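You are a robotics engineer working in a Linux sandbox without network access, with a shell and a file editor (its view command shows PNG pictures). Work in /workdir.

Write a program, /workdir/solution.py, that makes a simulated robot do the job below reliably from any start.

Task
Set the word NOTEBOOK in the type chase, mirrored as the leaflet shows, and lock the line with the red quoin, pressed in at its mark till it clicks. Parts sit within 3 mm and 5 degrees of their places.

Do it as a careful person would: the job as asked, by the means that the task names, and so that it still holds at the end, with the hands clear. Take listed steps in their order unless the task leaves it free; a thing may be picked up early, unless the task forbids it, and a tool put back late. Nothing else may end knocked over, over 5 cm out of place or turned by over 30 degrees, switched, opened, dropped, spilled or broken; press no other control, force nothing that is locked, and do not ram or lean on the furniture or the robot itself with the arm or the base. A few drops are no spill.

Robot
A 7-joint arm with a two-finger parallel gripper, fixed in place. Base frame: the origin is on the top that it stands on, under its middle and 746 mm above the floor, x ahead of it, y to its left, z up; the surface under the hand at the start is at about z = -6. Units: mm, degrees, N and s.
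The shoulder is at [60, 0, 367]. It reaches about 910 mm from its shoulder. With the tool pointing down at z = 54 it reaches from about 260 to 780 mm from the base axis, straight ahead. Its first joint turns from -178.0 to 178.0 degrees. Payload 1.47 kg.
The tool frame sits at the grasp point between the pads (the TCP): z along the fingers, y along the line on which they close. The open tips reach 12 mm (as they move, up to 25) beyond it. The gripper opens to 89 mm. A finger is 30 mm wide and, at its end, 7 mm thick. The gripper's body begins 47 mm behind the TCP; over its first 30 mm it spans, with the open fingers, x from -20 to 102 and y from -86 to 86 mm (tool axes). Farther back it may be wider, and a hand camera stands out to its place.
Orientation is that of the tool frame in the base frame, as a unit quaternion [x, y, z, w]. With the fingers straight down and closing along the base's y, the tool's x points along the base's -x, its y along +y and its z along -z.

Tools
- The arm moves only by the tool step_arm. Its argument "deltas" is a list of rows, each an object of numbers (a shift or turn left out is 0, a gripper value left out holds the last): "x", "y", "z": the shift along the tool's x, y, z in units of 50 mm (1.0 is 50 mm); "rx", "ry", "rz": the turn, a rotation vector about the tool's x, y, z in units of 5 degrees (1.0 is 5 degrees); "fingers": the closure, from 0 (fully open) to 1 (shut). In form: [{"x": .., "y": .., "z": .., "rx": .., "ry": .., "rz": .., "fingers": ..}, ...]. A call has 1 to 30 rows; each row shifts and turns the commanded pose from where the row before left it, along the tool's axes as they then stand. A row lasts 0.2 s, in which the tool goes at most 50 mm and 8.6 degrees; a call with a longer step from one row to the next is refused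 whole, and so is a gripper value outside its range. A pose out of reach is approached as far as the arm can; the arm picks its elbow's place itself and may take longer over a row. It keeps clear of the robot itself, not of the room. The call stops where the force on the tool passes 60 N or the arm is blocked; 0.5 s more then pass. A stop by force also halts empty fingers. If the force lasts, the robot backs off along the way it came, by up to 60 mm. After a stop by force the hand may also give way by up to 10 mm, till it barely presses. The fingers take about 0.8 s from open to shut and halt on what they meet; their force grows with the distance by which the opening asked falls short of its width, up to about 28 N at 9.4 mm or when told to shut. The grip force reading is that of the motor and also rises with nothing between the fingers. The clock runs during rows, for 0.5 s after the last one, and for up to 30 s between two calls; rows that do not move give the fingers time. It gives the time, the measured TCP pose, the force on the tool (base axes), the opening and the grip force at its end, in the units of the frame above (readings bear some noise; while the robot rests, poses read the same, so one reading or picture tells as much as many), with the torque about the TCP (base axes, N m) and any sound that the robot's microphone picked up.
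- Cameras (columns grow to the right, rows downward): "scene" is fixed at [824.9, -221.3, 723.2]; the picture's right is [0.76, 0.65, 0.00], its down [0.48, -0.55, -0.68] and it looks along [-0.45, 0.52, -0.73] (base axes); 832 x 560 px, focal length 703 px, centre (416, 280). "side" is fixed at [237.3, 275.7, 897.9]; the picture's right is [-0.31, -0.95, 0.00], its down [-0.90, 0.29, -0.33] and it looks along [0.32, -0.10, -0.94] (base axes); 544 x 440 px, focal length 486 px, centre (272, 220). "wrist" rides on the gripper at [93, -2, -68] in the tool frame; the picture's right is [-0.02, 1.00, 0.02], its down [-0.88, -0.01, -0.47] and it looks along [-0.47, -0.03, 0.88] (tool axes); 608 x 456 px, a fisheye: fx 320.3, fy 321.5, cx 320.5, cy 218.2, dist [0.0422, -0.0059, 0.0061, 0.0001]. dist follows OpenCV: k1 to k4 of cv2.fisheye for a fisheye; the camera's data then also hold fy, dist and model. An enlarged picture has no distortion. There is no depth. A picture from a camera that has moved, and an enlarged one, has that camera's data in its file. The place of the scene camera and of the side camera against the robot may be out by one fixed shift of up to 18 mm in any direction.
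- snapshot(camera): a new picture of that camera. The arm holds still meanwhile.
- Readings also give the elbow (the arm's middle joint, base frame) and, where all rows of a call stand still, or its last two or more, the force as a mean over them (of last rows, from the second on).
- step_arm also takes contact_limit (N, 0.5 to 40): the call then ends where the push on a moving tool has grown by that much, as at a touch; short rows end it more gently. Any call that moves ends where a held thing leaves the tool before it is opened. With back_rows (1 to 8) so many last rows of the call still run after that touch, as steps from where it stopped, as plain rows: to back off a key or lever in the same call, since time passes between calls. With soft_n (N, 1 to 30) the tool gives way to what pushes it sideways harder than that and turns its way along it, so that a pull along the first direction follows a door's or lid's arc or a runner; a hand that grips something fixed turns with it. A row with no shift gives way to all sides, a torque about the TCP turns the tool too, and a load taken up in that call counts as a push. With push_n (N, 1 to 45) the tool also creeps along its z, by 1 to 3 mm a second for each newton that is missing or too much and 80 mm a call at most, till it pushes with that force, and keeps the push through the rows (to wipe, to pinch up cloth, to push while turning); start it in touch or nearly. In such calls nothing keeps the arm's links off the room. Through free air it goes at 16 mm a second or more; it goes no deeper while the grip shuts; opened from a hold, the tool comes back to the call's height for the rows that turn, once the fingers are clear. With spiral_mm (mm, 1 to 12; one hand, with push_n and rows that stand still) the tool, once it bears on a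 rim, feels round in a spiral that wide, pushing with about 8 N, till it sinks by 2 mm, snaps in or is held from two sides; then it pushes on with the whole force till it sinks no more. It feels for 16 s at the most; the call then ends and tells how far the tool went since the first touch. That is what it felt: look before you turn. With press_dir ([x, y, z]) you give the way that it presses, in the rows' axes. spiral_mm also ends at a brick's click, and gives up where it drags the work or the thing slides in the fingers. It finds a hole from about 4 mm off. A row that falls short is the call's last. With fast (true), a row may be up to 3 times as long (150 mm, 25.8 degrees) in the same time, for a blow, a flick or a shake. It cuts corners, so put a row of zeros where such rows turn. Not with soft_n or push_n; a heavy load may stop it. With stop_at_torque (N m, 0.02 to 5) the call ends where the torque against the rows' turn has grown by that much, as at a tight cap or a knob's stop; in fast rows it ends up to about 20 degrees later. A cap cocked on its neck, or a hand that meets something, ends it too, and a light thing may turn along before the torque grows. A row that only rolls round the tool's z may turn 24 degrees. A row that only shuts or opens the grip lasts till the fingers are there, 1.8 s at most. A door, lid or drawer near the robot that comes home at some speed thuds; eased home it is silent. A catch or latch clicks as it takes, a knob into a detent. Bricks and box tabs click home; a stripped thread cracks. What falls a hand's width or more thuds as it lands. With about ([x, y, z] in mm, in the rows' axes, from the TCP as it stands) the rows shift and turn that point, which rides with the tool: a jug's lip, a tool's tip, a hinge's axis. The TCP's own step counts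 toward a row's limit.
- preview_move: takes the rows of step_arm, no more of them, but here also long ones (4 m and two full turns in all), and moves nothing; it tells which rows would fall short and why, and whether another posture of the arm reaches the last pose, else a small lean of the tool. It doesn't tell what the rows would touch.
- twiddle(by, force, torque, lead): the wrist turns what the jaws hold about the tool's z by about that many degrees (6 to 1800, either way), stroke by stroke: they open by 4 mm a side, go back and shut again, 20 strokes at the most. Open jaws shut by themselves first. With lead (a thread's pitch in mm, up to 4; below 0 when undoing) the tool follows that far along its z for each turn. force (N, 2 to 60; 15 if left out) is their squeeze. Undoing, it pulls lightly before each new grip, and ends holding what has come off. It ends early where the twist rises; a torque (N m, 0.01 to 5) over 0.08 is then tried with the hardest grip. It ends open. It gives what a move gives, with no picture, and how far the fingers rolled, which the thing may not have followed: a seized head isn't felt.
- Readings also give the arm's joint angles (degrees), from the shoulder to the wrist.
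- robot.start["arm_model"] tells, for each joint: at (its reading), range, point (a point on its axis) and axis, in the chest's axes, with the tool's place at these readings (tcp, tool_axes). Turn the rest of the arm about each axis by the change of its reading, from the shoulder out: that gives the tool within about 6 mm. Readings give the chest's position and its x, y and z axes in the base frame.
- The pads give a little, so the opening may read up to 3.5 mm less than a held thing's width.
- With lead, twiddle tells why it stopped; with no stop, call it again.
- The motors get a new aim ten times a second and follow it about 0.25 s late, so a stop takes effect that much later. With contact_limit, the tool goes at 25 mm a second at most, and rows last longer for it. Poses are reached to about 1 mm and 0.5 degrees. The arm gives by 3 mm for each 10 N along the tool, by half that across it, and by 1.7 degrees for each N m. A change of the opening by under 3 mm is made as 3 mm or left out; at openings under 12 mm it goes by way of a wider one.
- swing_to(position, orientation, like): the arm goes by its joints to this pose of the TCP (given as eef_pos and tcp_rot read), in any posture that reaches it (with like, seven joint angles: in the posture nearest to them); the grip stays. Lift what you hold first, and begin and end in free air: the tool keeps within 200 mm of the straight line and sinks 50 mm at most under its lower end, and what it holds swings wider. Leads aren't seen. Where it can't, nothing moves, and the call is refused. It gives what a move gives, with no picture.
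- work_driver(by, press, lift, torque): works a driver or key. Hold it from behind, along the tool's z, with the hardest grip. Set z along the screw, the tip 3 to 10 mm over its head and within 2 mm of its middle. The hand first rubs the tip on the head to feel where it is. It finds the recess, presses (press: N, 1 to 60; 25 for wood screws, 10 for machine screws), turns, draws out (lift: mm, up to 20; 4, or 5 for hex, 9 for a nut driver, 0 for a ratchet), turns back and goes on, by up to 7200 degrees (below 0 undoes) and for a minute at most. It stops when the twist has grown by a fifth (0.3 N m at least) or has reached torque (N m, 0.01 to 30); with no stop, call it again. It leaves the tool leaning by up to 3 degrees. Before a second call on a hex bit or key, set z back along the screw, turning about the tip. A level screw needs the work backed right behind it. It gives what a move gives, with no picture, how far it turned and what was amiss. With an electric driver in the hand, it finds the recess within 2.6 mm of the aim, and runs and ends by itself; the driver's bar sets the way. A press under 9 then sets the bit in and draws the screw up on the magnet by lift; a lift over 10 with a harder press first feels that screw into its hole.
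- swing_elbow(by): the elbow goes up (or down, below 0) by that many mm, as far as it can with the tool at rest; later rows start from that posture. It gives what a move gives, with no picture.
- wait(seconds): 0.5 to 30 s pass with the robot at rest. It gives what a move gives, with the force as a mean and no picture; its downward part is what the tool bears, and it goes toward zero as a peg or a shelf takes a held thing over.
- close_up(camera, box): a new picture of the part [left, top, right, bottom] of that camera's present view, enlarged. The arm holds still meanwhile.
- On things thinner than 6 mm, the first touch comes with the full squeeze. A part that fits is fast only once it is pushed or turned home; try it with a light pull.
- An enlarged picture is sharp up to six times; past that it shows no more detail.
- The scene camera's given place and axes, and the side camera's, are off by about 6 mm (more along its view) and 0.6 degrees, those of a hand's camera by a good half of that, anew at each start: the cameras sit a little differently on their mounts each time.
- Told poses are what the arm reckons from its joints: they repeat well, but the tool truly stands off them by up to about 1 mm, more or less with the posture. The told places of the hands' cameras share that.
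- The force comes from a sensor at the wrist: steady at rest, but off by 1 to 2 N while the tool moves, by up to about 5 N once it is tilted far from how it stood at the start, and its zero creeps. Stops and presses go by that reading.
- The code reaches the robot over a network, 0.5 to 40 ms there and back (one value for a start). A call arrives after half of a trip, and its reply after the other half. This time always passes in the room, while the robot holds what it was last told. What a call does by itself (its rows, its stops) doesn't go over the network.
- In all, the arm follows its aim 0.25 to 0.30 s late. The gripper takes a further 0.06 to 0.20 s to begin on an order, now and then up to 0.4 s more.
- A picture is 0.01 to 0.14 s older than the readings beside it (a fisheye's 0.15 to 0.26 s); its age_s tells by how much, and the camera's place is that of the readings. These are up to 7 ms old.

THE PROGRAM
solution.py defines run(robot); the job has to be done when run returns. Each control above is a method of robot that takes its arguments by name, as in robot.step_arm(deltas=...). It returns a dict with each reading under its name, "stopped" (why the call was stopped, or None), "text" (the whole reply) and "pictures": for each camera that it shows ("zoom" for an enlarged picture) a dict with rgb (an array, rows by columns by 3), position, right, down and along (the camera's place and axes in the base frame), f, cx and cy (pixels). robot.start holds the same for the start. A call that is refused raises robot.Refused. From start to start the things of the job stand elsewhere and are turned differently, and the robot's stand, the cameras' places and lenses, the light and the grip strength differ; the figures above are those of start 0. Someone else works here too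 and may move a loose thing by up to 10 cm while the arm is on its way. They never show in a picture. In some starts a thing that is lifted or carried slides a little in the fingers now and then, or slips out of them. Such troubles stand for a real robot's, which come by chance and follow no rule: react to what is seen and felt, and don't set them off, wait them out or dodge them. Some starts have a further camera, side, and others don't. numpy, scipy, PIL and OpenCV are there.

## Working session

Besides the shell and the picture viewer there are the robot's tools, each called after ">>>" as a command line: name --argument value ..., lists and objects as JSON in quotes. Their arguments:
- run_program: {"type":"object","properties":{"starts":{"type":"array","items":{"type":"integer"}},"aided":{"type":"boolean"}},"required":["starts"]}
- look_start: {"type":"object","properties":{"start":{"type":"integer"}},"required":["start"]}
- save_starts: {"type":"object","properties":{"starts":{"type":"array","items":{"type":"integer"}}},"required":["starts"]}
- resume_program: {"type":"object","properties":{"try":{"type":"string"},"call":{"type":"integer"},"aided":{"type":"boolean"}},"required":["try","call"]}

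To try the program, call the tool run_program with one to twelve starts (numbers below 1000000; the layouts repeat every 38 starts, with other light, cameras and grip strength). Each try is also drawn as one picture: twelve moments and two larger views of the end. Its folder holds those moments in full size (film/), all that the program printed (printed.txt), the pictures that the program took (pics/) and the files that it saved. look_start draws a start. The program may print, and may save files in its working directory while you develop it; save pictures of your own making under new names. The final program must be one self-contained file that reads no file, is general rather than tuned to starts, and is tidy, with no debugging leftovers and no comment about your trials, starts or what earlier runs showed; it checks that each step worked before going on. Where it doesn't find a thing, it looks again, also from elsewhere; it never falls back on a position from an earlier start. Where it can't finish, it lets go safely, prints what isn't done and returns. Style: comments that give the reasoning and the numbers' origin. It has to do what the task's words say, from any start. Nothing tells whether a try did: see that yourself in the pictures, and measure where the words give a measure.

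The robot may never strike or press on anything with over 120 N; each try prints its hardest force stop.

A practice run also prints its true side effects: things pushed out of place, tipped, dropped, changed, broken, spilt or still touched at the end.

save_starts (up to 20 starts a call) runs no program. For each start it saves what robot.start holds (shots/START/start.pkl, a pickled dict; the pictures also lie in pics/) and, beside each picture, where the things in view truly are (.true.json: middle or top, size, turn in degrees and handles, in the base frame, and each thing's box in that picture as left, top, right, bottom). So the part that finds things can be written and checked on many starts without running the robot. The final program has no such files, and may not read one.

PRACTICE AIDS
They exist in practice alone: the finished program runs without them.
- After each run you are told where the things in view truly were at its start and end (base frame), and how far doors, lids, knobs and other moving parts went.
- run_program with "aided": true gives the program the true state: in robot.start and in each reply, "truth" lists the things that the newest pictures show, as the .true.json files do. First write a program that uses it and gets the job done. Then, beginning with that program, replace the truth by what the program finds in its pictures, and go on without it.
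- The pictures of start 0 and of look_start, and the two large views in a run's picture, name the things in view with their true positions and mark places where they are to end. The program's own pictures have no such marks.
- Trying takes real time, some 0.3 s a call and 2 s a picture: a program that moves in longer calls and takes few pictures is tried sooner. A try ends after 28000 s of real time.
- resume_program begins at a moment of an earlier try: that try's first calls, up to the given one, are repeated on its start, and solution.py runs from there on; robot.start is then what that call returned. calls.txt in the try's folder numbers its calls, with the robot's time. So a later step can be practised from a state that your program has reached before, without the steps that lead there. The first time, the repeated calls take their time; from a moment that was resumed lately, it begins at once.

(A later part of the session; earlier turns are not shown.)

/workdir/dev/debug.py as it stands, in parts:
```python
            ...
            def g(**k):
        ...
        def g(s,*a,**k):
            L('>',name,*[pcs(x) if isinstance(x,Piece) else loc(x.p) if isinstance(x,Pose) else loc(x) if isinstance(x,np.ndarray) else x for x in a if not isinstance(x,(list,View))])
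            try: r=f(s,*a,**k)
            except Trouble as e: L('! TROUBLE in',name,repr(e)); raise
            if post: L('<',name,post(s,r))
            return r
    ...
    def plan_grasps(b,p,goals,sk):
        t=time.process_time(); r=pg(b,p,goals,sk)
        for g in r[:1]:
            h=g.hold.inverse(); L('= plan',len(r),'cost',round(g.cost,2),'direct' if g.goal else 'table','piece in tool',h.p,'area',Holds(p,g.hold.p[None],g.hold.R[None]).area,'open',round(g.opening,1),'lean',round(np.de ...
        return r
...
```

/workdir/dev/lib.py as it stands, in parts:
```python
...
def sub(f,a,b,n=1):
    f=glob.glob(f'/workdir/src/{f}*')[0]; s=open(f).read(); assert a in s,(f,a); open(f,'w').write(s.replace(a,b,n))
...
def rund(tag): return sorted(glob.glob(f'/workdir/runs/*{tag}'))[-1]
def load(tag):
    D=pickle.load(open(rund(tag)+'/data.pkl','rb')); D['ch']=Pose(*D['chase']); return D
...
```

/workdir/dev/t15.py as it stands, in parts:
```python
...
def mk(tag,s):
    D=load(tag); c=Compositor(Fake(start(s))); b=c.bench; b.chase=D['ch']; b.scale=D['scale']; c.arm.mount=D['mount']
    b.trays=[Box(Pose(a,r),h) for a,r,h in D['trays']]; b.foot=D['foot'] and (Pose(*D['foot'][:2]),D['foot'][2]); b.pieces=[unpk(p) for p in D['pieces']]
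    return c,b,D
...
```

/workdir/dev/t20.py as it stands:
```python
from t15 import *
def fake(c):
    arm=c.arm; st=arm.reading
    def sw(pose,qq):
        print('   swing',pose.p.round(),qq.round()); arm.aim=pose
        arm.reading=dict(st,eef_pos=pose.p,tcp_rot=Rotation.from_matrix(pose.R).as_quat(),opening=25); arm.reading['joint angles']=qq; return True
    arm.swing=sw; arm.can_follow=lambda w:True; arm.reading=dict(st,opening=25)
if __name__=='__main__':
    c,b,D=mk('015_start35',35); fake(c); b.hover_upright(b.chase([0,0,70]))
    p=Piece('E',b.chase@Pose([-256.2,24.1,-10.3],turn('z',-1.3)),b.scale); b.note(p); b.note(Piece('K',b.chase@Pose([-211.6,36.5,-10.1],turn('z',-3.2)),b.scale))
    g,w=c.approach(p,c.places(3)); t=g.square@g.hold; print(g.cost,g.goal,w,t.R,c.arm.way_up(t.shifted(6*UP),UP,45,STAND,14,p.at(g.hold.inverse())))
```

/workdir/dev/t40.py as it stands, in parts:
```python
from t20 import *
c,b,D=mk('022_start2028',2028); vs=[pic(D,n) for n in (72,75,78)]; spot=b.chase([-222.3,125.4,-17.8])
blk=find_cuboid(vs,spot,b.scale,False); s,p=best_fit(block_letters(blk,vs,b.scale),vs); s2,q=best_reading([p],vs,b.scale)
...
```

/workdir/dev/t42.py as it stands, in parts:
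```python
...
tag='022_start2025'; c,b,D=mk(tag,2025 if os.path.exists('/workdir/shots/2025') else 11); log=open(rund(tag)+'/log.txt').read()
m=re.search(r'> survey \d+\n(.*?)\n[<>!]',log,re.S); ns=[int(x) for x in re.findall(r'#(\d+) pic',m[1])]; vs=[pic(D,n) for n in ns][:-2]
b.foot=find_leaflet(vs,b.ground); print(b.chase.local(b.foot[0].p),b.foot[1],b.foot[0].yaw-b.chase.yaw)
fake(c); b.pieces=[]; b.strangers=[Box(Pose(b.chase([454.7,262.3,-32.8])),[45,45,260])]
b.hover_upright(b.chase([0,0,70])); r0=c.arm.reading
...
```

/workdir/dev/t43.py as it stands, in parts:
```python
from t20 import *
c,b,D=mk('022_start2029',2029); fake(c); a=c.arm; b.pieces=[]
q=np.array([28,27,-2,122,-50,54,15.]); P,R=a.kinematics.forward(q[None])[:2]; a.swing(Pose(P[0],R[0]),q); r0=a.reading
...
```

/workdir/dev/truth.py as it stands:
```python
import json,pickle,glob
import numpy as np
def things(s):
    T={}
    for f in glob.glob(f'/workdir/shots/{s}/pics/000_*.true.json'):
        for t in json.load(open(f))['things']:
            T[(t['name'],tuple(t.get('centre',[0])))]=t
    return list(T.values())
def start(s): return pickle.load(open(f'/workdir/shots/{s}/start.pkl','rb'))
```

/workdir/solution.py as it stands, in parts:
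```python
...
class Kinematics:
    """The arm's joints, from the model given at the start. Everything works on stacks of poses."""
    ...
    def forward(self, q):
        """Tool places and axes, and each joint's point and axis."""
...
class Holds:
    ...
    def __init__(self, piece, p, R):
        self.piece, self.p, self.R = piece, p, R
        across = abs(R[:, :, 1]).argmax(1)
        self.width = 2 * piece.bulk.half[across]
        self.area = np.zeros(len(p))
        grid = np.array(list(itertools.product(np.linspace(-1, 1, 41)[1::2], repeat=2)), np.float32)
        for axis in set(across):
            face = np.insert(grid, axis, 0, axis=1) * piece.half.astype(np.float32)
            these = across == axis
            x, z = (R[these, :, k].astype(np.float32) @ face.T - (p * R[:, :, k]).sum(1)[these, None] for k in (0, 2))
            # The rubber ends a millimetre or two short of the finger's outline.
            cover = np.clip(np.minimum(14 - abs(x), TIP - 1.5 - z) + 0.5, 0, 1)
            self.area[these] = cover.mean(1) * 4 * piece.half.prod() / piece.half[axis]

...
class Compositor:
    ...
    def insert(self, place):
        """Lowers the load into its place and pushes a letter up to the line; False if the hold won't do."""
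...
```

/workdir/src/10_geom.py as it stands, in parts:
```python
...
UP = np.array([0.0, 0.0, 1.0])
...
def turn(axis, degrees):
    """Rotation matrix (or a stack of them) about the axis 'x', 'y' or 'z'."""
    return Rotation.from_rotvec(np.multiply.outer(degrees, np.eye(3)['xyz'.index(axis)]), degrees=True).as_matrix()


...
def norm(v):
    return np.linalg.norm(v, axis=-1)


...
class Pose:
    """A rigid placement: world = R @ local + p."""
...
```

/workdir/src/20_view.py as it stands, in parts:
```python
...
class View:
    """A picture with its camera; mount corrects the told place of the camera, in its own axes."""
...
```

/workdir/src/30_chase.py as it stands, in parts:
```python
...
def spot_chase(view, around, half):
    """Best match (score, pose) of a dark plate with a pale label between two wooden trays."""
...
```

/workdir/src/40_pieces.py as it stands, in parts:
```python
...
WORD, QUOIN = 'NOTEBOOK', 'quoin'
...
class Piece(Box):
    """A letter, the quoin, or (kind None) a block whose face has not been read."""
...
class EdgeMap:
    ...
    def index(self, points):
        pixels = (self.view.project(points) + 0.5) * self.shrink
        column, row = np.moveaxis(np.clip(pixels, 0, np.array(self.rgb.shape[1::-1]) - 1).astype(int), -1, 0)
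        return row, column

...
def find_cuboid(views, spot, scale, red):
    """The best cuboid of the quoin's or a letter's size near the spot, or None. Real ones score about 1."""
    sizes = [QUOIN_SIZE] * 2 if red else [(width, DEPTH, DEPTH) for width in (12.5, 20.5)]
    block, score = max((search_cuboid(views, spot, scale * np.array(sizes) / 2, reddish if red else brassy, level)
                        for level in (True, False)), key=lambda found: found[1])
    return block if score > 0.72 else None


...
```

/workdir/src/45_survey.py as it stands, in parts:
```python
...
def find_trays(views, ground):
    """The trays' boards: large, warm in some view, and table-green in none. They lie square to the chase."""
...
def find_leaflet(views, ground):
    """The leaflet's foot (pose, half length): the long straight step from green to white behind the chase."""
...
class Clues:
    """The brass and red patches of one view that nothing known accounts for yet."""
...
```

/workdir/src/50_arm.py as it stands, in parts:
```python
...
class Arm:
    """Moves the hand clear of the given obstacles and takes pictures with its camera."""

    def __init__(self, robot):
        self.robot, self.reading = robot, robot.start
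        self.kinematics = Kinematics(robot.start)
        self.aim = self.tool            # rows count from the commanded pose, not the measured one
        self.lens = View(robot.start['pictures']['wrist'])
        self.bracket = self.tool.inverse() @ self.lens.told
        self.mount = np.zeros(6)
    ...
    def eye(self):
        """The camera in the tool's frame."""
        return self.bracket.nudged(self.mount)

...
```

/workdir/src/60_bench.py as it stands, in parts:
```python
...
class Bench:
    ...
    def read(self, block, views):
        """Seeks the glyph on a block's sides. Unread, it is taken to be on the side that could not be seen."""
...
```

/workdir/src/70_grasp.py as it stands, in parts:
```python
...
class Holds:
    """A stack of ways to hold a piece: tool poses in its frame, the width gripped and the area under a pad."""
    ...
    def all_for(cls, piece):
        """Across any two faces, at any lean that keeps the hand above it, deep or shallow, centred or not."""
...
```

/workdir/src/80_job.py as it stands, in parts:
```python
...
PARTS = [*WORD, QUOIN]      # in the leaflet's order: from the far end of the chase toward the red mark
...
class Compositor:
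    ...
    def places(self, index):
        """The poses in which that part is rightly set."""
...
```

>>> run_program --starts '[2025,2028,2029,3001,3002,3003,3004,3005,3006,3007,3008,3009]' --aided true

```text
start 2025: the program ran to its end; ended at 542 s after 428 calls; force stops 0; side effects: none; picture: runs/023_start2025/film.png
truly, at the start (base frame, mm): letter n type middle [649.0, 322.0, 4.0], turned -48.0 degrees; letter o type middle [698.0, 302.0, 4.0], turned 69.0 degrees; letter t type middle [723.0, 219.0, 14.0], turned -95.0 degrees; letter e type middle [245.0, 231.0, 14.0], turned 3.0 degrees; letter b type middle [278.0, 334.0, 1.0], turned -18.0 degrees; letter o type middle [765.0, 377.0, 4.0], turned 128.0 degrees; letter o type middle [624.0, 218.0, 14.0], turned 130.0 degrees; letter k type middle [251.0, 84.0, 4.0], turned -92.0 degrees; locking quoin middle [428.0, 286.0, 1.0], turned 18.0 degrees; letter l type middle [306.0, 203.0, 14.0], turned -3.0 degrees; letter p type middle [686.0, 185.0, 14.0], turned -10.0 degrees; letter d type middle [311.0, 265.0, 14.0], turned -4.0 degrees
truly, at the end (base frame, mm): letter n type middle [542.0, 194.0, 26.0], turned -3.0 degrees; letter o type middle [460.0, 198.0, 26.0], turned 177.0 degrees; letter t type middle [507.0, 196.0, 26.0], turned -3.0 degrees; letter e type middle [492.0, 196.0, 26.0], turned -3.0 degrees; letter b type middle [477.0, 197.0, 26.0], turned -3.0 degrees; letter o type middle [441.0, 199.0, 26.0], turned 177.0 degrees; letter o type middle [524.0, 195.0, 26.0], turned 177.0 degrees; letter k type middle [422.0, 200.0, 26.0], turned -3.0 degrees; locking quoin middle [404.0, 200.0, 33.0], turned 177.0 degrees; letter l type middle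 [306.0, 203.0, 14.0], turned -3.0 degrees; letter d type middle [311.0, 265.0, 14.0], turned -4.0 degrees; letter a type middle [213.0, 271.0, 14.0], turned -3.0 degrees; letter p type middle [686.0, 185.0, 14.0], turned -10.0 degrees; leaflet middle [511.0, 483.0, 128.0], turned -2.0 degrees
NOTEBOOK is set and the quoin has clicked home.

start 2028: the program ran to its end; ended at 844 s after 647 calls; force stops 0; side effects: none; picture: runs/023_start2028/film.png
truly, at the start (base frame, mm): letter n type middle [405.0, -483.0, 4.0], turned -158.0 degrees; letter o type middle [476.0, -539.0, 5.0], turned -31.0 degrees; letter t type middle [278.0, -666.0, 4.0], turned 127.0 degrees; letter e type middle [283.0, -118.0, 15.0], turned -83.0 degrees; letter b type middle [417.0, -141.0, 2.0], turned -81.0 degrees; letter o type middle [501.0, -664.0, 5.0], turned -110.0 degrees; letter o type middle [309.0, -520.0, 15.0], turned -101.0 degrees; letter k type middle [320.0, -161.0, 15.0], turned -86.0 degrees; locking quoin middle [428.0, -368.0, 2.0], turned -80.0 degrees; letter d type middle [358.0, -206.0, 16.0], turned -83.0 degrees; letter l type middle [294.0, -213.0, 15.0], turned -83.0 degrees; leaflet middle [592.0, -366.0, 124.0], turned -80.0 degrees; letter a type middle [347.0, -110.0, 16.0], turned -83.0 degrees; letter p type middle [338.0, -593.0, 17.0], turned -83.0 degrees
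truly, at the end (base frame, mm): letter n type middle [323.0, -443.0, 26.0], turned 97.0 degrees; letter o type middle [314.0, -366.0, 26.0], turned -83.0 degrees; letter t type middle [319.0, -410.0, 26.0], turned -83.0 degrees; letter e type middle [317.0, -396.0, 26.0], turned -83.0 degrees; letter b type middle [315.0, -382.0, 26.0], turned -83.0 degrees; letter o type middle [311.0, -349.0, 26.0], turned -83.0 degrees; letter o type middle [321.0, -426.0, 26.0], turned -83.0 degrees; letter k type middle [309.0, -331.0, 26.0], turned -83.0 degrees; locking quoin middle [308.0, -314.0, 32.0], turned 96.0 degrees; letter l type middle [294.0, -213.0, 15.0], turned -83.0 degrees; letter d type middle [358.0, -206.0, 16.0], turned -83.0 degrees; leaflet middle [592.0, -366.0, 124.0], turned -80.0 degrees; letter p type middle [338.0, -593.0, 17.0], turned -83.0 degrees
Looking again: the fingers did not shut squarely on N.
NOTEBOOK is set and the quoin has clicked home.

start 2029: the program ran to its end; ended at 505 s after 399 calls; force stops 0; side effects: none; picture: runs/023_start2029/film.png
truly, at the start (base frame, mm): letter n type middle [641.0, -104.0, 10.0], turned 170.0 degrees; letter o type middle [695.0, -247.0, 20.0], turned -46.0 degrees; letter t type middle [587.0, -303.0, 10.0], turned -172.0 degrees; letter e type middle [338.0, 44.0, 20.0], turned -44.0 degrees; letter b type middle [484.0, 71.0, 9.0], turned 124.0 degrees; letter o type middle [792.0, -254.0, 20.0], turned 21.0 degrees; letter o type middle [544.0, -336.0, 10.0], turned -170.0 degrees; letter k type middle [402.0, 33.0, 20.0], turned -149.0 degrees; locking quoin middle [526.0, -6.0, 6.0], turned 41.0 degrees; letter l type middle [408.0, -22.0, 20.0], turned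 -44.0 degrees; letter d type middle [452.0, 24.0, 19.0], turned -44.0 degrees; letter a type middle [383.0, 91.0, 20.0], turned -44.0 degrees
truly, at the end (base frame, mm): letter n type middle [576.0, -182.0, 31.0], turned 136.0 degrees; letter o type middle [564.0, -170.0, 31.0], turned -44.0 degrees; letter t type middle [553.0, -158.0, 31.0], turned -44.0 degrees; letter e type middle [542.0, -149.0, 31.0], turned -44.0 degrees; letter b type middle [532.0, -139.0, 31.0], turned -44.0 degrees; letter o type middle [507.0, -115.0, 31.0], turned 136.0 degrees; letter o type middle [520.0, -127.0, 31.0], turned 136.0 degrees; letter k type middle [494.0, -103.0, 31.0], turned -44.0 degrees; locking quoin middle [482.0, -91.0, 37.0], turned 136.0 degrees; letter l type middle [408.0, -22.0, 20.0], turned -44.0 degrees; letter d type middle [452.0, 24.0, 19.0], turned -44.0 degrees; letter a type middle [383.0, 91.0, 20.0], turned -44.0 degrees; leaflet middle [753.0, -5.0, 140.0], turned -41.0 degrees; letter p type middle [683.0, -287.0, 21.0], turned -44.0 degrees
NOTEBOOK is set and the quoin has clicked home.

start 3001: the program did not end by itself; ended at 265 s after 193 calls; force stops 0; side effects: none; picture: runs/023_start3001/film.png
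truly, at the start (base frame, mm): letter n type middle [472.0, -29.0, 6.0], turned -83.0 degrees; letter o type middle [656.0, -99.0, 6.0], turned -15.0 degrees; letter t type middle [663.0, -277.0, 2.0], turned 63.0 degrees; letter e type middle [194.0, 81.0, 16.0], turned -39.0 degrees; letter b type middle [324.0, 178.0, 6.0], turned -42.0 degrees; letter o type middle [705.0, -225.0, 4.0], turned 176.0 degrees; letter o type middle [501.0, -137.0, 17.0], turned 80.0 degrees; letter k type middle [248.0, 78.0, 16.0], turned -24.0 degrees; locking quoin middle [414.0, 17.0, 2.0], turned -60.0 degrees; leaflet middle [579.0, 135.0, 128.0], turned -39.0 degrees; letter a type middle [235.0, 130.0, 16.0], turned -39.0 degrees; letter d type middle [309.0, 69.0, 15.0], turned -39.0 degrees; letter l type middle [268.0, 20.0, 15.0], turned -39.0 degrees
truly, at the end (base frame, mm): letter n type middle [453.0, -129.0, 29.0], turned -40.0 degrees; letter o type middle [656.0, -99.0, 6.0], turned -15.0 degrees; letter t type middle [663.0, -277.0, 2.0], turned 63.0 degrees; letter e type middle [194.0, 81.0, 16.0], turned -39.0 degrees; letter b type middle [324.0, 178.0, 6.0], turned -42.0 degrees; letter o type middle [705.0, -225.0, 4.0], turned 176.0 degrees; letter o type middle [501.0, -137.0, 17.0], turned 80.0 degrees; letter k type middle [248.0, 78.0, 16.0], turned -24.0 degrees; locking quoin middle [414.0, 17.0, 2.0], turned -60.0 degrees; letter p type middle [563.0, -223.0, 16.0], turned -39.0 degrees; letter l type middle [268.0, 20.0, 15.0], turned -39.0 degrees; letter d type middle [309.0, 69.0, 15.0], turned -39.0 degrees; leaflet middle [579.0, 135.0, 128.0], turned -39.0 degrees; letter a type middle [235.0, 130.0, 16.0], turned -39.0 degrees;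 stamping foil roll middle [885.0, -80.0, 51.0], turned -20.0 degrees

start 3002: the program ran to its end; ended at 1311 s after 1125 calls; force stops 0; side effects: type o3 on the floor; picture: runs/023_start3002/film.png
truly, at the start (base frame, mm): letter n type middle [479.0, 286.0, 6.0], turned 69.0 degrees; letter o type middle [545.0, 275.0, 6.0], turned 60.0 degrees; letter t type middle [716.0, 198.0, 16.0], turned -84.0 degrees; letter e type middle [203.0, 208.0, 16.0], turned -5.0 degrees; letter b type middle [283.0, 337.0, 6.0], turned 158.0 degrees; letter o type middle [669.0, 330.0, 6.0], turned 16.0 degrees; letter o type middle [552.0, 213.0, 17.0], turned -168.0 degrees; letter k type middle [229.0, 168.0, 16.0], turned -106.0 degrees; locking quoin middle [393.0, 320.0, 3.0], turned -171.0 degrees; leaflet middle [506.0, 480.0, 119.0], turned -5.0 degrees; letter d type middle [304.0, 262.0, 16.0], turned -5.0 degrees; letter l type middle [298.0, 199.0, 15.0], turned -5.0 degrees; letter a type middle [209.0, 271.0, 15.0], turned -5.0 degrees
truly, at the end (base frame, mm): 
Looking again: O slipped out of the fingers.
Looking again: O slipped out of the fingers.
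Looking again: the fingers did not shut squarely on O.
Looking again: O was not found.
Looking again: O was not found.
Looking again: O was not found.
Looking again: O was not found.
Looking again: O was not found.
Looking again: O was not found.
Looking again: O was not found.
Looking again: O was not found.
Looking again: O was not found.
Gave up: O was not found. Not done: O, K, quoin, pressing the quoin home.

start 3003: the program ran to its end; ended at 897 s after 706 calls; force stops 0; side effects: none; picture: runs/023_start3003/film.png
truly, at the start (base frame, mm): letter n type middle [628.0, 222.0, 5.0], turned -147.0 degrees; letter o type middle [657.0, 76.0, 15.0], turned -5.0 degrees; letter t type middle [809.0, 161.0, 5.0], turned -77.0 degrees; letter e type middle [182.0, 94.0, 15.0], turned -7.0 degrees; letter b type middle [252.0, 216.0, 5.0], turned 5.0 degrees; letter o type middle [722.0, 162.0, 5.0], turned -56.0 degrees; letter o type middle [562.0, 25.0, 10.0], turned -69.0 degrees; letter k type middle [205.0, 33.0, 4.0], turned 173.0 degrees; locking quoin middle [424.0, 177.0, 2.0], turned -175.0 degrees; leaflet middle [401.0, 348.0, 116.0], turned 2.0 degrees; letter a type middle [190.0, 157.0, 15.0], turned -7.0 degrees; letter d type middle [285.0, 146.0, 15.0], turned -7.0 degrees; letter l type middle [278.0, 83.0, 15.0], turned -7.0 degrees
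truly, at the end (base frame, mm): letter n type middle [511.0, 57.0, 27.0], turned 173.0 degrees; letter o type middle [430.0, 66.0, 27.0], turned -7.0 degrees; letter t type middle [477.0, 61.0, 27.0], turned -7.0 degrees; letter e type middle [462.0, 63.0, 27.0], turned -7.0 degrees; letter b type middle [448.0, 64.0, 27.0], turned -7.0 degrees; letter o type middle [412.0, 68.0, 27.0], turned -7.0 degrees; letter o type middle [494.0, 59.0, 27.0], turned -7.0 degrees; letter k type middle [394.0, 71.0, 27.0], turned -7.0 degrees; locking quoin middle [376.0, 73.0, 34.0], turned -7.0 degrees; letter d type middle [285.0, 146.0, 15.0], turned -7.0 degrees; letter l type middle [278.0, 83.0, 15.0], turned -7.0 degrees; leaflet middle [401.0, 348.0, 116.0], turned 2.0 degrees; letter p type middle [657.0, 38.0, 15.0], turned -7.0 degrees; letter a type middle [190.0, 157.0, 15.0], turned -7.0 degrees
Looking again: N slipped out of the fingers.
Looking again: the fingers did not shut squarely on B.
NOTEBOOK is set and the quoin has clicked home.

start 3004: the program ran to its end; ended at 528 s after 430 calls; force stops 0; side effects: none; picture: runs/023_start3004/film.png
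truly, at the start (base frame, mm): letter n type middle [473.0, -180.0, 5.0], turned -71.0 degrees; letter o type middle [587.0, -302.0, 15.0], turned 106.0 degrees; letter t type middle [444.0, -526.0, 5.0], turned -96.0 degrees; letter e type middle [222.0, -62.0, 15.0], turned -39.0 degrees; letter b type middle [338.0, 8.0, 5.0], turned 2.0 degrees; letter o type middle [657.0, -364.0, 15.0], turned 142.0 degrees; letter o type middle [456.0, -346.0, 7.0], turned 137.0 degrees; letter k type middle [262.0, -72.0, 15.0], turned -52.0 degrees; locking quoin middle [413.0, -133.0, 1.0], turned -33.0 degrees; leaflet middle [615.0, -60.0, 127.0], turned -43.0 degrees; letter d type middle [308.0, -78.0, 15.0], turned -43.0 degrees; letter p type middle [542.0, -385.0, 16.0], turned -43.0 degrees; letter l type middle [264.0, -124.0, 15.0], turned -43.0 degrees; letter a type middle [238.0, -12.0, 14.0], turned -43.0 degrees; stamping foil roll middle [876.0, -278.0, 50.0], turned -55.0 degrees
truly, at the end (base frame, mm): letter n type middle [438.0, -285.0, 28.0], turned -43.0 degrees; letter o type middle [377.0, -228.0, 28.0], turned 137.0 degrees; letter t type middle [412.0, -261.0, 28.0], turned -43.0 degrees; letter e type middle [401.0, -251.0, 28.0], turned -43.0 degrees; letter b type middle [390.0, -240.0, 28.0], turned -43.0 degrees; letter o type middle [363.0, -215.0, 28.0], turned 137.0 degrees; letter o type middle [425.0, -272.0, 28.0], turned 137.0 degrees; letter k type middle [350.0, -202.0, 28.0], turned -43.0 degrees; locking quoin middle [336.0, -189.0, 34.0], turned 137.0 degrees; letter d type middle [308.0, -78.0, 15.0], turned -43.0 degrees; letter l type middle [264.0, -124.0, 15.0], turned -43.0 degrees; leaflet middle [615.0, -60.0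, 127.0], turned -43.0 degrees; letter p type middle [542.0, -385.0, 16.0], turned -43.0 degrees; letter a type middle [238.0, -12.0, 14.0], turned -43.0 degrees
NOTEBOOK is set and the quoin has clicked home.

start 3005: the program ran to its end; ended at 891 s after 726 calls; force stops 0; side effects: none; picture: runs/023_start3005/film.png
truly, at the start (base frame, mm): letter n type middle [663.0, 291.0, 4.0], turned 53.0 degrees; letter o type middle [704.0, 168.0, 14.0], turned 13.0 degrees; letter t type middle [746.0, 51.0, 4.0], turned 20.0 degrees; letter e type middle [225.0, 64.0, 4.0], turned 47.0 degrees; letter b type middle [251.0, 253.0, 14.0], turned -6.0 degrees; letter o type middle [723.0, 269.0, 3.0], turned 10.0 degrees; letter o type middle [499.0, 255.0, 4.0], turned -140.0 degrees; letter k type middle [223.0, 210.0, 14.0], turned -16.0 degrees; locking quoin middle [545.0, 282.0, 1.0], turned 120.0 degrees; letter p type middle [672.0, 143.0, 15.0], turned -6.0 degrees; leaflet middle [442.0, 459.0, 124.0], turned -5.0 degrees; letter d type middle [299.0, 247.0, 14.0], turned -6.0 degrees; letter l type middle [290.0, 183.0, 15.0], turned -6.0 degrees; letter a type middle [203.0, 258.0, 16.0], turned -6.0 degrees
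truly, at the end (base frame, mm): letter n type middle [522.0, 160.0, 25.0], turned -6.0 degrees; letter o type middle [445.0, 169.0, 25.0], turned -6.0 degrees; letter t type middle [489.0, 164.0, 25.0], turned -6.0 degrees; letter e type middle [475.0, 166.0, 25.0], turned -6.0 degrees; letter b type middle [461.0, 167.0, 25.0], turned -6.0 degrees; letter o type middle [428.0, 171.0, 25.0], turned -6.0 degrees; letter o type middle [505.0, 162.0, 25.0], turned 174.0 degrees; letter k type middle [411.0, 173.0, 25.0], turned -6.0 degrees; locking quoin middle [394.0, 175.0, 31.0], turned 174.0 degrees; letter d type middle [299.0, 247.0, 14.0], turned -6.0 degrees; letter l type middle [290.0, 183.0, 15.0], turned -6.0 degrees; leaflet middle [442.0, 459.0, 124.0], turned -5.0 degrees; letter p type middle [672.0, 143.0, 15.0], turned -6.0 degrees; letter a type middle [203.0, 258.0, 16.0], turned -6.0 degrees
Looking again: O slipped out of the fingers.
Looking again: E slipped out of the fingers.
Looking again: E slipped out of the fingers.
Looking again: O slipped out of the fingers.
NOTEBOOK is set and the quoin has clicked home.

start 3006: the program ran to its end; ended at 639 s after 499 calls; force stops 0; side effects: none; picture: runs/023_start3006/film.png
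truly, at the start (base frame, mm): letter n type middle [569.0, 445.0, 3.0], turned 61.0 degrees; letter o type middle [634.0, 452.0, 3.0], turned -144.0 degrees; letter t type middle [714.0, 330.0, 2.0], turned 88.0 degrees; letter e type middle [142.0, 258.0, 13.0], turned 5.0 degrees; letter b type middle [146.0, 432.0, 3.0], turned 136.0 degrees; letter o type middle [727.0, 407.0, 2.0], turned -47.0 degrees; letter o type middle [425.0, 190.0, 3.0], turned 130.0 degrees; letter k type middle [190.0, 262.0, 13.0], turned 5.0 degrees; locking quoin middle [440.0, 376.0, -1.0], turned -91.0 degrees; letter d type middle [232.0, 330.0, 14.0], turned 5.0 degrees; letter l type middle [241.0, 267.0, 13.0], turned 15.0 degrees; letter a type middle [136.0, 322.0, 13.0], turned 5.0 degrees; leaflet middle [408.0, 572.0, 122.0], turned 5.0 degrees
truly, at the end (base frame, mm): letter n type middle [469.0, 290.0, 24.0], turned 5.0 degrees; letter o type middle [390.0, 282.0, 24.0], turned 5.0 degrees; letter t type middle [436.0, 287.0, 24.0], turned 5.0 degrees; letter e type middle [422.0, 285.0, 24.0], turned 5.0 degrees; letter b type middle [407.0, 284.0, 24.0], turned 5.0 degrees; letter o type middle [373.0, 281.0, 24.0], turned -175.0 degrees; letter o type middle [452.0, 288.0, 24.0], turned -175.0 degrees; letter k type middle [355.0, 279.0, 24.0], turned 5.0 degrees; locking quoin middle [338.0, 278.0, 30.0], turned 6.0 degrees; letter l type middle [241.0, 267.0, 13.0], turned 15.0 degrees; letter d type middle [232.0, 330.0, 14.0], turned 5.0 degrees; letter a type middle [136.0, 322.0, 13.0], turned 5.0 degrees; letter p type middle [615.0, 300.0, 13.0], turned 9.0 degrees; leaflet middle [408.0, 572.0, 122.0], turned 5.0 degrees
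NOTEBOOK is set and the quoin has clicked home.

start 3007: the program ran to its end; ended at 585 s after 459 calls; force stops 0; side effects: none; picture: runs/023_start3007/film.png
truly, at the start (base frame, mm): letter n type middle [636.0, 283.0, 16.0], turned -150.0 degrees; letter o type middle [553.0, 306.0, 6.0], turned 27.0 degrees; letter t type middle [734.0, 214.0, 16.0], turned -15.0 degrees; letter e type middle [208.0, 200.0, 16.0], turned -2.0 degrees; letter b type middle [252.0, 347.0, 6.0], turned 162.0 degrees; letter o type middle [738.0, 313.0, 5.0], turned -3.0 degrees; letter o type middle [535.0, 228.0, 15.0], turned 15.0 degrees; letter k type middle [256.0, 198.0, 16.0], turned -2.0 degrees; locking quoin middle [451.0, 281.0, 2.0], turned -96.0 degrees
truly, at the end (base frame, mm): letter n type middle [537.0, 190.0, 27.0], turned 178.0 degrees; letter o type middle [520.0, 191.0, 27.0], turned -2.0 degrees; letter t type middle [503.0, 191.0, 27.0], turned -2.0 degrees; letter e type middle [489.0, 191.0, 27.0], turned -2.0 degrees; letter b type middle [474.0, 192.0, 27.0], turned -2.0 degrees; letter o type middle [440.0, 193.0, 27.0], turned -2.0 degrees; letter o type middle [458.0, 193.0, 27.0], turned -2.0 degrees; letter k type middle [422.0, 194.0, 27.0], turned -2.0 degrees; locking quoin middle [405.0, 195.0, 33.0], turned 178.0 degrees; letter l type middle [304.0, 196.0, 15.0], turned -2.0 degrees; letter d type middle [308.0, 258.0, 16.0], turned -2.0 degrees; letter a type middle [210.0, 264.0, 16.0], turned -2.0 degrees; leaflet middle [453.0, 484.0, 119.0], turned -3.0 degrees; letter p type middle [688.0, 181.0, 15.0], turned 0.0 degrees
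NOTEBOOK is set and the quoin has clicked home.

start 3008: the program did not end by itself; ended at 256 s after 199 calls; force stops 0; side effects: none; picture: runs/023_start3008/film.png
truly, at the start (base frame, mm): letter n type middle [639.0, 167.0, 13.0], turned -49.0 degrees; letter o type middle [606.0, 269.0, 3.0], turned 97.0 degrees; letter t type middle [783.0, 114.0, 13.0], turned 23.0 degrees; letter e type middle [231.0, 147.0, 13.0], turned -3.0 degrees; letter b type middle [298.0, 266.0, 0.0], turned 42.0 degrees; letter o type middle [838.0, 286.0, 3.0], turned 35.0 degrees; letter o type middle [670.0, 88.0, 13.0], turned -80.0 degrees; letter k type middle [275.0, 172.0, 13.0], turned 11.0 degrees; locking quoin middle [402.0, 238.0, 0.0], turned -101.0 degrees; letter l type middle [326.0, 142.0, 14.0], turned -3.0 degrees; letter d type middle [330.0, 206.0, 14.0], turned -3.0 degrees; letter p type middle [708.0, 120.0, 13.0], turned -3.0 degrees; letter a type middle [234.0, 211.0, 13.0], turned -3.0 degrees
truly, at the end (base frame, mm): letter n type middle [606.0, 125.0, 7.0], turned -61.0 degrees; letter o type middle [606.0, 269.0, 3.0], turned 97.0 degrees; letter t type middle [783.0, 114.0, 13.0], turned 23.0 degrees; letter e type middle [231.0, 147.0, 13.0], turned -3.0 degrees; letter b type middle [298.0, 266.0, 0.0], turned 42.0 degrees; letter o type middle [838.0, 286.0, 3.0], turned 35.0 degrees; letter o type middle [670.0, 88.0, 13.0], turned -80.0 degrees; letter k type middle [275.0, 172.0, 13.0], turned 11.0 degrees; locking quoin middle [402.0, 238.0, 0.0], turned -101.0 degrees; letter p type middle [708.0, 120.0, 13.0], turned -3.0 degrees; leaflet middle [502.0, 424.0, 132.0], turned -3.0 degrees;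 letter d type middle [330.0, 206.0, 14.0], turned -3.0 degrees; letter l type middle [326.0, 142.0, 14.0], turned -3.0 degrees; letter a type middle [234.0, 211.0, 13.0], turned -3.0 degrees
Looking again: N slipped out of the fingers.

start 3009: the program ran to its end; ended at 1133 s after 929 calls; force stops 0; side effects: none; picture: runs/023_start3009/film.png
truly, at the start (base frame, mm): letter n type middle [453.0, 312.0, 6.0], turned 78.0 degrees; letter o type middle [631.0, 309.0, 6.0], turned -133.0 degrees; letter t type middle [673.0, 5.0, 6.0], turned 146.0 degrees; letter e type middle [217.0, 135.0, 16.0], turned 4.0 degrees; letter b type middle [245.0, 275.0, 6.0], turned 157.0 degrees; letter o type middle [738.0, 270.0, 16.0], turned -15.0 degrees; letter o type middle [474.0, 226.0, 6.0], turned 78.0 degrees; letter k type middle [266.0, 109.0, 16.0], turned -134.0 degrees; locking quoin middle [385.0, 210.0, 3.0], turned -10.0 degrees; leaflet middle [449.0, 451.0, 122.0], turned 6.0 degrees; letter d type middle [309.0, 206.0, 17.0], turned 4.0 degrees; letter l type middle [310.0, 143.0, 18.0], turned 10.0 degrees; letter a type middle [213.0, 199.0, 17.0], turned 4.0 degrees
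truly, at the end (base frame, mm): letter n type middle [543.0, 160.0, 27.0], turned 4.0 degrees; letter o type middle [467.0, 154.0, 27.0], turned -176.0 degrees; letter t type middle [510.0, 158.0, 27.0], turned 4.0 degrees; letter e type middle [497.0, 157.0, 27.0], turned 4.0 degrees; letter b type middle [483.0, 155.0, 27.0], turned 4.0 degrees; letter o type middle [450.0, 154.0, 27.0], turned -176.0 degrees; letter o type middle [526.0, 159.0, 27.0], turned -176.0 degrees; letter k type middle [433.0, 152.0, 27.0], turned 4.0 degrees; locking quoin middle [416.0, 151.0, 33.0], turned 4.0 degrees; letter l type middle [310.0, 143.0, 18.0], turned 10.0 degrees; letter d type middle [309.0, 206.0, 17.0], turned 4.0 degrees; letter a type middle [213.0, 199.0, 17.0], turned 4.0 degrees; leaflet middle [449.0, 451.0, 122.0], turned 6.0 degrees; letter p type middle [694.0, 168.0, 18.0], turned 4.0 degrees
Looking again: the fingers did not shut squarely on T.
Looking again: T slipped out of the fingers.
Looking again: E slipped out of the fingers.
Looking again: B slipped out of the fingers.
Looking again: B slipped out of the fingers.
Looking again: B slipped out of the fingers.
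Looking again: quoin slipped out of the fingers.
NOTEBOOK is set and the quoin has clicked home.
```

```bash
cd /workdir/runs && for s in 3001 3008; do echo == $s; ls 023_start$s; cat 023_start$s/printed.txt | tail -5; tail -12 023_start$s/log.txt | cut -c1-190; tail -2 023_start$s/calls.txt | cut -c1-200; done; grep -n "TROUBLE\|thud" 023_start3002/log.txt | cut -c1-220 | head -20
```

```text
== 3001
calls.txt
film
film.png
log.txt
pics
printed.txt
solution.py
= load [ 0.2 -0.  28.2] shift [0.2 0.  0.5] turn 0.5
  #185 step_ t254 [68.   0.  55.7] F[ 0.4 -0.2 -0.6] o22.1 g27.6    
  #186 step_ t255 [67.6  0.1 43.1] F[ 0.2 -0.1 -0.7] o22.1 g28.1 {'contact_limit': 8}   
  #187 step_ t258 [67.8  0.3 27.4] F[ 0.3 -0.2  2.4] o22.1 g27.8 {'contact_limit': 6}   
  #188 wait t260 [67.6  0.2 27.4] F[1.  0.  2.7] o22.1 g28.3    
  #189 step_ t261 [69.6  0.1 27.6] F[-3.2  0.5 -0.4] o22.1 g28.0 {'contact_limit': 4}   
  #190 step_ t262 [71.5 -0.2 28.1] F[ 0.  -0.4 -0.1] o27.1 g0.1    
  #191 step_ t264 [71.2 -0.1 78.6] F[ 0.1 -0.2 -0.1] o27.1 g0.0    
  #192 wait t265 [71.4  0.1 78.1] F[ 0.1 -0.1 -0.2] o27.1 g0.0    
  #193 pic
= again 193 0.9 N at [70.3  0.3 -0.1] yaw 179.5 tilt 0 d [-0.1  0.3  0.2] TRUE n err [ 0.1 -0.1 -0.1] tilt 0
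> pick O at [112.4  24.7 -12.7] yaw 120.1 tilt 0
192 264.9 s wait
193 264.9 s close_up
== 3008
calls.txt
film
film.png
log.txt
pics
printed.txt
solution.py
Looking again: N slipped out of the fingers.
  #194 swing t250 [35.  90.2 80.1] F[ 0.3 -0.4 -0.3] o0.0 g22.2    [ 30.  34.  -0. 109. -22.  46.  40.]
  #195 wait t251 [35.  90.5 80.3] F[ 0.4 -0.2 -0.2] o0.0 g21.9    
  #196 pic
= fit 6 2 0.4 L at [104.4 -12.8 -21.7] yaw 72.4 tilt 2 TRUE n err [ -9.3 -11.4  -5.3] tilt 64
  #197 swing t255 [ 60.7  50.8 115.7] F[ 0.5  0.3 -0.3] o0.0 g21.9    [ 23.  22.  -1. 130.  39.  11. 112.]
  #198 wait t256 [ 61.   50.8 115.8] F[ 0.4  0.  -0.2] o0.0 g21.6    
  #199 pic
= fit 1 3 0.3 N at [ 88.3 -13.8   3.2] yaw 99.4 tilt 7 TRUE n err [-25.3 -12.5  19.6] tilt 64
= fit 2 3 0.96 N at [113.9  -2.1 -15.8] yaw -57.8 tilt 64 TRUE n err [-0.4 -1.3  0.1] tilt 64
< inspect N at [113.9  -2.1 -15.8] yaw -57.8 tilt 64
< survey (['quoin', 'B', 'L', 'O', 'T', 'O', 'D', 'E', 'A', 'P', 'K', 'O', 'N'], [(array([477.4, 238. , -30.9]), array([ 45.,  45., 260.])), (array([478. , 238.4, -30.9]), array([ 45.,  45.,
> pick N at [113.9  -2.1 -15.8] yaw -57.8 tilt 64
198 256.1 s wait
199 256.1 s close_up
220:! TROUBLE in pick Trouble('O slipped out of the fingers')
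442:! TROUBLE in put_down Trouble('O slipped out of the fingers')
445:  #346 swing t432 [-21.1  33.4 158.6] F[-0.2 -0.7 -0.8] o0.0 g22.4   ['heard: thud, thud, thud'] [ 28.   6.   1. 136.   2.  34. 110.]
499:! TROUBLE in pick Trouble('the fingers did not shut squarely on O')
```

```bash
dmesg 2>/dev/null | grep -i "kill" | tail -4 | cut -c1-220; free -m; cd /workdir/dev; cat > t44.py <<'E'
from t20 import *
import tracemalloc,resource
c,b,D=mk('022_start2029',2029); fake(c); b.pieces=[]
print('base',resource.getrusage(0).ru_maxrss//1024)
tracemalloc.start()
def pk(name,f):
    tracemalloc.reset_peak(); t=time.process_time(); r=f(); print(name,tracemalloc.get_traced_memory()[1]>>20,'MB',round(time.process_time()-t,1),'s'); return r
for k,R in (('O',np.eye(3)),(QUOIN,turn('x',90)),('N',turn('x',64)@turn('z',20))):
    p=Piece(k,b.chase@Pose([112.4,124.7,-22],turn('z',120)@R),b.scale); b.pieces=[p]
    h=pk('holds',lambda:Holds.all_for(p)); print(len(h.p),h.area.sum())
    G=pk('plan',lambda:plan_grasps(b,p,c.places(PARTS.index(k)),0*UP)); print([round(g.cost,4) for g in G[:3]])
log=open(rund('022_start2029')+'/log.txt').read()
m=re.search(r'> survey \d+\n(.*?)\n[<>!]',log,re.S); ns=[int(x) for x in re.findall(r'#(\d+) pic',m[1])]; vs=pk('views',lambda:[pic(D,n) for n in ns]); print(vs[0].rgb.shape)
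pk('leaf',lambda:find_leaflet(vs,b.ground)); pk('trays',lambda:find_trays(vs,b.ground)); pk('clues',lambda:[Clues(v,b.ground,b.trays,b.rails) for v in vs])
del vs
c,b,D=mk('022_start2028',2028); vs=[pic(D,n) for n in (72,75,78)]; spot=b.chase([-222.3,125.4,-17.8])
pk('cuboid',lambda:find_cuboid(vs,spot,b.scale,False))
pk('spot',lambda:spot_chase(View(start(2028)['pictures']['scene']),(330,0),520))
print('max',resource.getrusage(0).ru_maxrss//1024)
E
python t44.py; sed -n 428,446p ../runs/023_start3002/log.txt | cut -c1-200
```

```text
               total        used        free      shared  buff/cache   available
Mem:            3984         364        3169          13         691        3620
Swap:              0           0           0
base 99
holds 651 MB 0.9 s
64704 11399203.618043313
plan 658 MB 1.6 s
[np.float64(0.8475), np.float64(0.9533), np.float64(1.0254)]
holds 938 MB 1.1 s
70148 14141846.786447039
plan 938 MB 1.5 s
[np.float64(5.2229), np.float64(5.2531), np.float64(5.3067)]
holds 606 MB 0.7 s
85236 14327364.335820828
plan 608 MB 1.4 s
[np.float64(2.5883), np.float64(2.6288), np.float64(2.6545)]
views 56 MB 0.0 s
(608, 608, 3)
leaf 108 MB 1.1 s
trays 149 MB 0.6 s
clues 99 MB 0.7 s
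cuboid 122 MB 0.8 s
spot 61 MB 0.4 s
max 1056
> pick O at [   1.3 -167.   -24.3] yaw 89.8 tilt 90
= plan 82 cost 2.51 table piece in tool [ 5.   0.  26.2] area [144.6] open 32.8 lean 40 skew 0 cpu 1.5
  #335 swing t419 [  3.9 -86.5  81.5] F[-0.2 -0.6 -0.3] o27.1 g0.2    [ 13.  24.  -2. 123.   9.  52.  23.]
  #336 swing t420 [  13.3 -172.6   49. ] F[-0.6 -0.6 -0.2] o27.1 g0.0    [ -6.  40.  -0. 106.  16.  72.  13.]
  #338 step_ t421 [  13.2 -172.6   48.8] F[-0.4 -0.7 -0.1] o33.1 g0.0    
  #339 wait t422 [  13.2 -172.6   48.8] F[-0.6 -0.8 -0.1] o33.1 g0.0    
  #340 pic
= again 340 0.99 O at [   1.  -166.7  -24.3] yaw 88.2 tilt 90 d [-0.3  0.3 -0. ] TRUE o err [-0.1  0.   0.1] tilt 90
  #341 step_ t423 [  13.1 -172.1   36.6] F[ 0.3 -0.4 -0.6] o33.1 g0.0    
  #342 step_ t425 [  12.9 -172.2   -1.1] F[-0.1 -0.2  0. ] o33.1 g0.0 {'contact_limit': 6}   
  #343 step_ t426 [  13.  -172.2   -1.1] F[-0.1 -0.1  0.5] o22.1 g27.8    
  #344 step_ t427 [  11.8 -172.2   57.3] F[-0.2 -0.2 -0.8] o22.1 g28.4    
> put_down
  #345 swing t430 [  86.5 -171.    81.8] F[ 0.1 -0.3 -0.3] o0.0 g21.3  the held thing left the tool; the commanded pose is now the measured one  [  7.  41.  -1.  96. -12.  72.  74.]
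! TROUBLE in put_down Trouble('O slipped out of the fingers')
> let_go
> proofread
  #346 swing t432 [-21.1  33.4 158.6] F[-0.2 -0.7 -0.8] o0.0 g22.4   ['heard: thud, thud, thud'] [ 28.   6.   1. 136.   2.  34. 110.]
  #347 wait t433 [-20.5  33.1 158.5] F[-0.4 -0.5 -0.7] o0.0 g21.9    
```

```bash
cd /workdir/dev; cat > t45.py <<'E'
from lib import *
rows=[]
for tagp in sys.argv[1:]:
  for d in sorted(glob.glob(f'/workdir/runs/{tagp}*/log.txt')):
    L=open(d).read().split('\n'); pos=None; lastplan=''
    for i,l in enumerate(L):
        if l.startswith('= plan'): lastplan=re.search(r'area \[([\d.]+)\].*lean (\d+) skew (\d+)',l).groups()
        if l.startswith('> pick'): kind=l.split()[2]
        m=re.match(r'  #(\d+) (\w+) t\d+ \[([^\]]*)\]',l)
        if not m: continue
        p=np.array(m[3].split(),float)
        if 'left the tool' in l and 'slipped' in L[i+1]:
            land=None
            for l2 in L[i:]:
                mm=re.match(r'< inspect (\w+) at \[([^\]]*)\]',l2)
                if mm and mm[1] in (kind,'None'): land=np.array(mm[2].split(),float); break
                if l2.startswith('> pick'): break
            if land is None: dist=-1
            else:
                s=np.linspace(0,1,50)[:,None]; dist=norm((pos+(p-pos)*s-land)[:,:2]).min()
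            rows.append((m[2][:4],round(dist),d[14:17]+d[22:27],m[1],kind,'z',round(pos[2]),round(p[2]),'len',round(norm(p-pos)),*lastplan))
        pos=p
for r in sorted(rows): print(*r,end=' | ')
E
python t45.py 015 016 019 020 021 022 023
```

```text
step -1 019t2017 482 None z 3 33 len 30 154.9 25 0 | step 1 022t2036 156 N z 44 44 len 0 105.3 0 0 | step 5 022t2003 345 N z 40 17 len 23 145.3 35 0 | step 13 019t126/ 403 O z 5 55 len 51 114.3 0 0 | step 16 022t2003 625 K z 6 57 len 51 94.8 0 0 | step 17 019t151/ 453 B z 5 66 len 61 70.9 5 0 | step 21 020t2001 137 N z 5 68 len 63 124.6 0 0 | step 25 023t3009 567 B z 6 52 len 45 80.3 0 0 | step 26 021t2001 337 E z 5 67 len 62 86.8 0 0 | step 27 019t2017 201 O z 6 57 len 51 104.1 0 0 | step 28 023t3009 474 B z 6 54 len 48 80.3 0 0 | step 30 021t2001 175 O z 16 68 len 52 104.3 0 0 | step 34 016t116/ 216 T z 5 68 len 62 86. 0 0 | step 41 020t2003 447 O z 6 69 len 63 97.2 0 0 | step 47 021t2032 231 B z 12 64 len 52 218. 0 0 | step 51 019t2017 255 O z 2 64 len 63 127.1 20 0 | step 52 023t3008 157 N z 18 68 len 51 103.4 0 0 | step 53 019t151/ 498 B z -2 60 len 62 97.7 40 0 | step 65 023t3009 350 E z 19 71 len 52 68.1 5 0 | step 67 020t2003 272 T z 6 68 len 62 79.9 0 0 | step 74 019t2019 293 O z 2 64 len 62 222.2 20 0 | step 77 016t148/ 300 O z 6 67 len 61 102.5 0 0 | step 77 023t3002 167 O z 7 58 len 51 232.5 0 0 | step 92 022t2022 653 K z 56 35 len 20 153.6 40 0 | step 97 022t2022 446 K z 56 36 len 20 221.5 34 0 | swin -1 016t148/ 483 None z 50 64 len 35 208. 35 0 | swin -1 016t151/ 305 None z 83 58 len 65 148.4 10 0 | swin -1 020t2001 357 K z 67 70 len 152 101.1 0 0 | swin -1 022t2022 592 None z 75 75 len 52 215.2 40 0 | swin -1 023t3002 345 O z 57 82 len 79 144.6 40 0 | swin 1 019t151/ 158 N z 67 68 len 15 130.7 0 0 | swin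 2 022t2036 493 B z 68 69 len 234 77. 0 0 | swin 2 023t3003 184 N z 68 70 len 110 118. 0 0 | swin 3 016t148/ 570 O z 67 68 len 112 95.3 0 0 | swin 4 022t2036 613 O z 68 71 len 9 84.8 5 0 | swin 4 023t3005 513 O z 68 70 len 194 103.4 0 0 | swin 7 023t3009 647 B z 68 67 len 93 86.8 0 0 | swin 10 022t2003 152 N z 69 70 len 147 101.8 0 0 | swin 14 023t3009 816 quoin z 71 73 len 91 192. 0 0 | swin 15 023t3005 298 E z 66 71 len 174 66.4 0 0 | swin 17 022t2036 272 E z 67 67 len 248 175.6 10 0 | swin 20 019t126/ 269 E z 66 68 len 171 81.6 0 0 | swin 20 021t2001 572 O z 62 79 len 81 171.3 20 0 | swin 25 019t151/ 599 O z 67 74 len 124 115.8 0 0 | swin 26 022t2036 408 B z 68 69 len 89 84.9 0 0 | swin 32 023t3005 174 O z 69 69 len 54 103.4 0 0 | swin 32 023t3005 379 E z 85 69 len 94 96.4 10 0 | swin 33 016t116/ 452 quoin z 70 73 len 189 224.7 0 0 | swin 37 022t2022 809 quoin z 75 76 len 109 249.2 0 0 | swin 39 023t3009 249 T z 68 70 len 262 77.7 0 0 | swin 64 016t151/ 678 quoin z 69 73 len 187 225.9 5 0 | swin 68 022t2022 524 K z 66 69 len 126 115.4 0 0 | swin 69 019t151/ 345 E z 66 65 len 377 147.3 30 0 | swin 71 020t2003 206 T z 69 72 len 141 79.9 0 0 | swin 74 021t2034 349 O z 68 77 len 167 95.9 0 0 | swin 82 021t2001 222 O z 79 77 len 86 198.6 15 0 | swin 112 016t151/ 375 T z 82 74 len 21 85.3 40 0 | swin 116 016t148/ 774 quoin z 86 61 len 96 167. 20 0 | swin 127 021t2032 365 O z 82 75 len 75 111. 0 0 | swin 142 022t2022 308 O z 68 73 len 106 125.7 24 22 | swin 148 016t151/ 724 quoin z 61 82 len 122 57.4 55 0 | swin 157 016t151/ 210 O z 64 62 len 197 226.6 0 0 | swin 193 021t2034 397 O z 87 68 len 29 125.4 20 0 | swin 194 021t2001 440 B z 64 79 len 186 219.1 0 0 | 
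```

```bash
cd /workdir/dev; cat > e4.py <<'E'
from lib import *
sub('70','''        grid = np.array(list(itertools.product(np.linspace(-1, 1, 41)[1::2], repeat=2)), np.float32)
        for axis in set(across):
            face = np.insert(grid, axis, 0, axis=1) * piece.half.astype(np.float32)
            these = across == axis
            x, z = (R[these, :, k].astype(np.float32) @ face.T - (p * R[:, :, k]).sum(1)[these, None] for k in (0, 2))
''','''        grid = np.array(list(itertools.product(np.linspace(-1, 1, 41)[1::2], repeat=2)))
        for axis, first in itertools.product(range(3), range(0, len(p), 200)):      # in batches, to save memory
            face = np.insert(grid, axis, 0, axis=1) * piece.half
            these = first + np.flatnonzero(across[first:first + 200] == axis)
            x, z = (R[these, :, k] @ face.T - (p[these] * R[these, :, k]).sum(1, keepdims=True) for k in (0, 2))
''')
E
python e4.py; python t44.py | head -10; python t44.py | tail -1
cd ..; cat src/*.py > solution.py; cat >> solution.py <<'E'

def run(robot):
    np.set_printoptions(precision=1,suppress=True)
    r=robot.start
    def T(r): return Pose(r['eef_pos'], Rotation.from_quat(r['tcp_rot']).as_matrix())
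    def show(r): print(r['time_s'],r['eef_pos'],T(r).R[:,2].round(2),r['opening'],r['grip_force'],r['stopped'],re.findall('heard.*',r['text']))
    r=robot.step_arm(deltas=[{'fingers':1.0}]); show(r)
    d=58.4*UP@T(r).R/50/5
    r=robot.step_arm(deltas=[dict(x=d[0],y=d[1],z=d[2])]*5); show(r)
    t=T(r)
    g=Pose(t.p+[80,-6,26],t.R@turn('z',85)@turn('x',-10))
    import pickle
    k=Kinematics(pickle.load(open('/workdir/shots/3002/start.pkl','rb')))
    q=np.array([7,41,-1,96,-12,72,74.]); P,R=k.forward(q[None])[:2]
    r=robot.swing_to(position=P[0].tolist(),orientation=Rotation.from_matrix(R[0]).as_quat().tolist(),like=q.tolist()); show(r)
    for i in range(6):
        r=robot.snapshot(camera='scene'); print(r['time_s'],[t['centre'] for t in r['truth'] if 'letter o' in t['name']])
        r=robot.wait(seconds=0.5)
E
```

```text
base 99
holds 14 MB 0.2 s
64704 11399203.72441772
plan 138 MB 1.4 s
[np.float64(0.8475), np.float64(0.9533), np.float64(1.0254)]
holds 25 MB 0.3 s
70148 14141846.775483374
plan 164 MB 1.2 s
[np.float64(5.2229), np.float64(5.2531), np.float64(5.3067)]
holds 26 MB 0.3 s
max 295
```

>>> save_starts --starts '[3002]'

```text
shots/3002: start.pkl, pics/000_scene.true.json, pics/000_wrist.true.json, pics/000_side.true.json
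```

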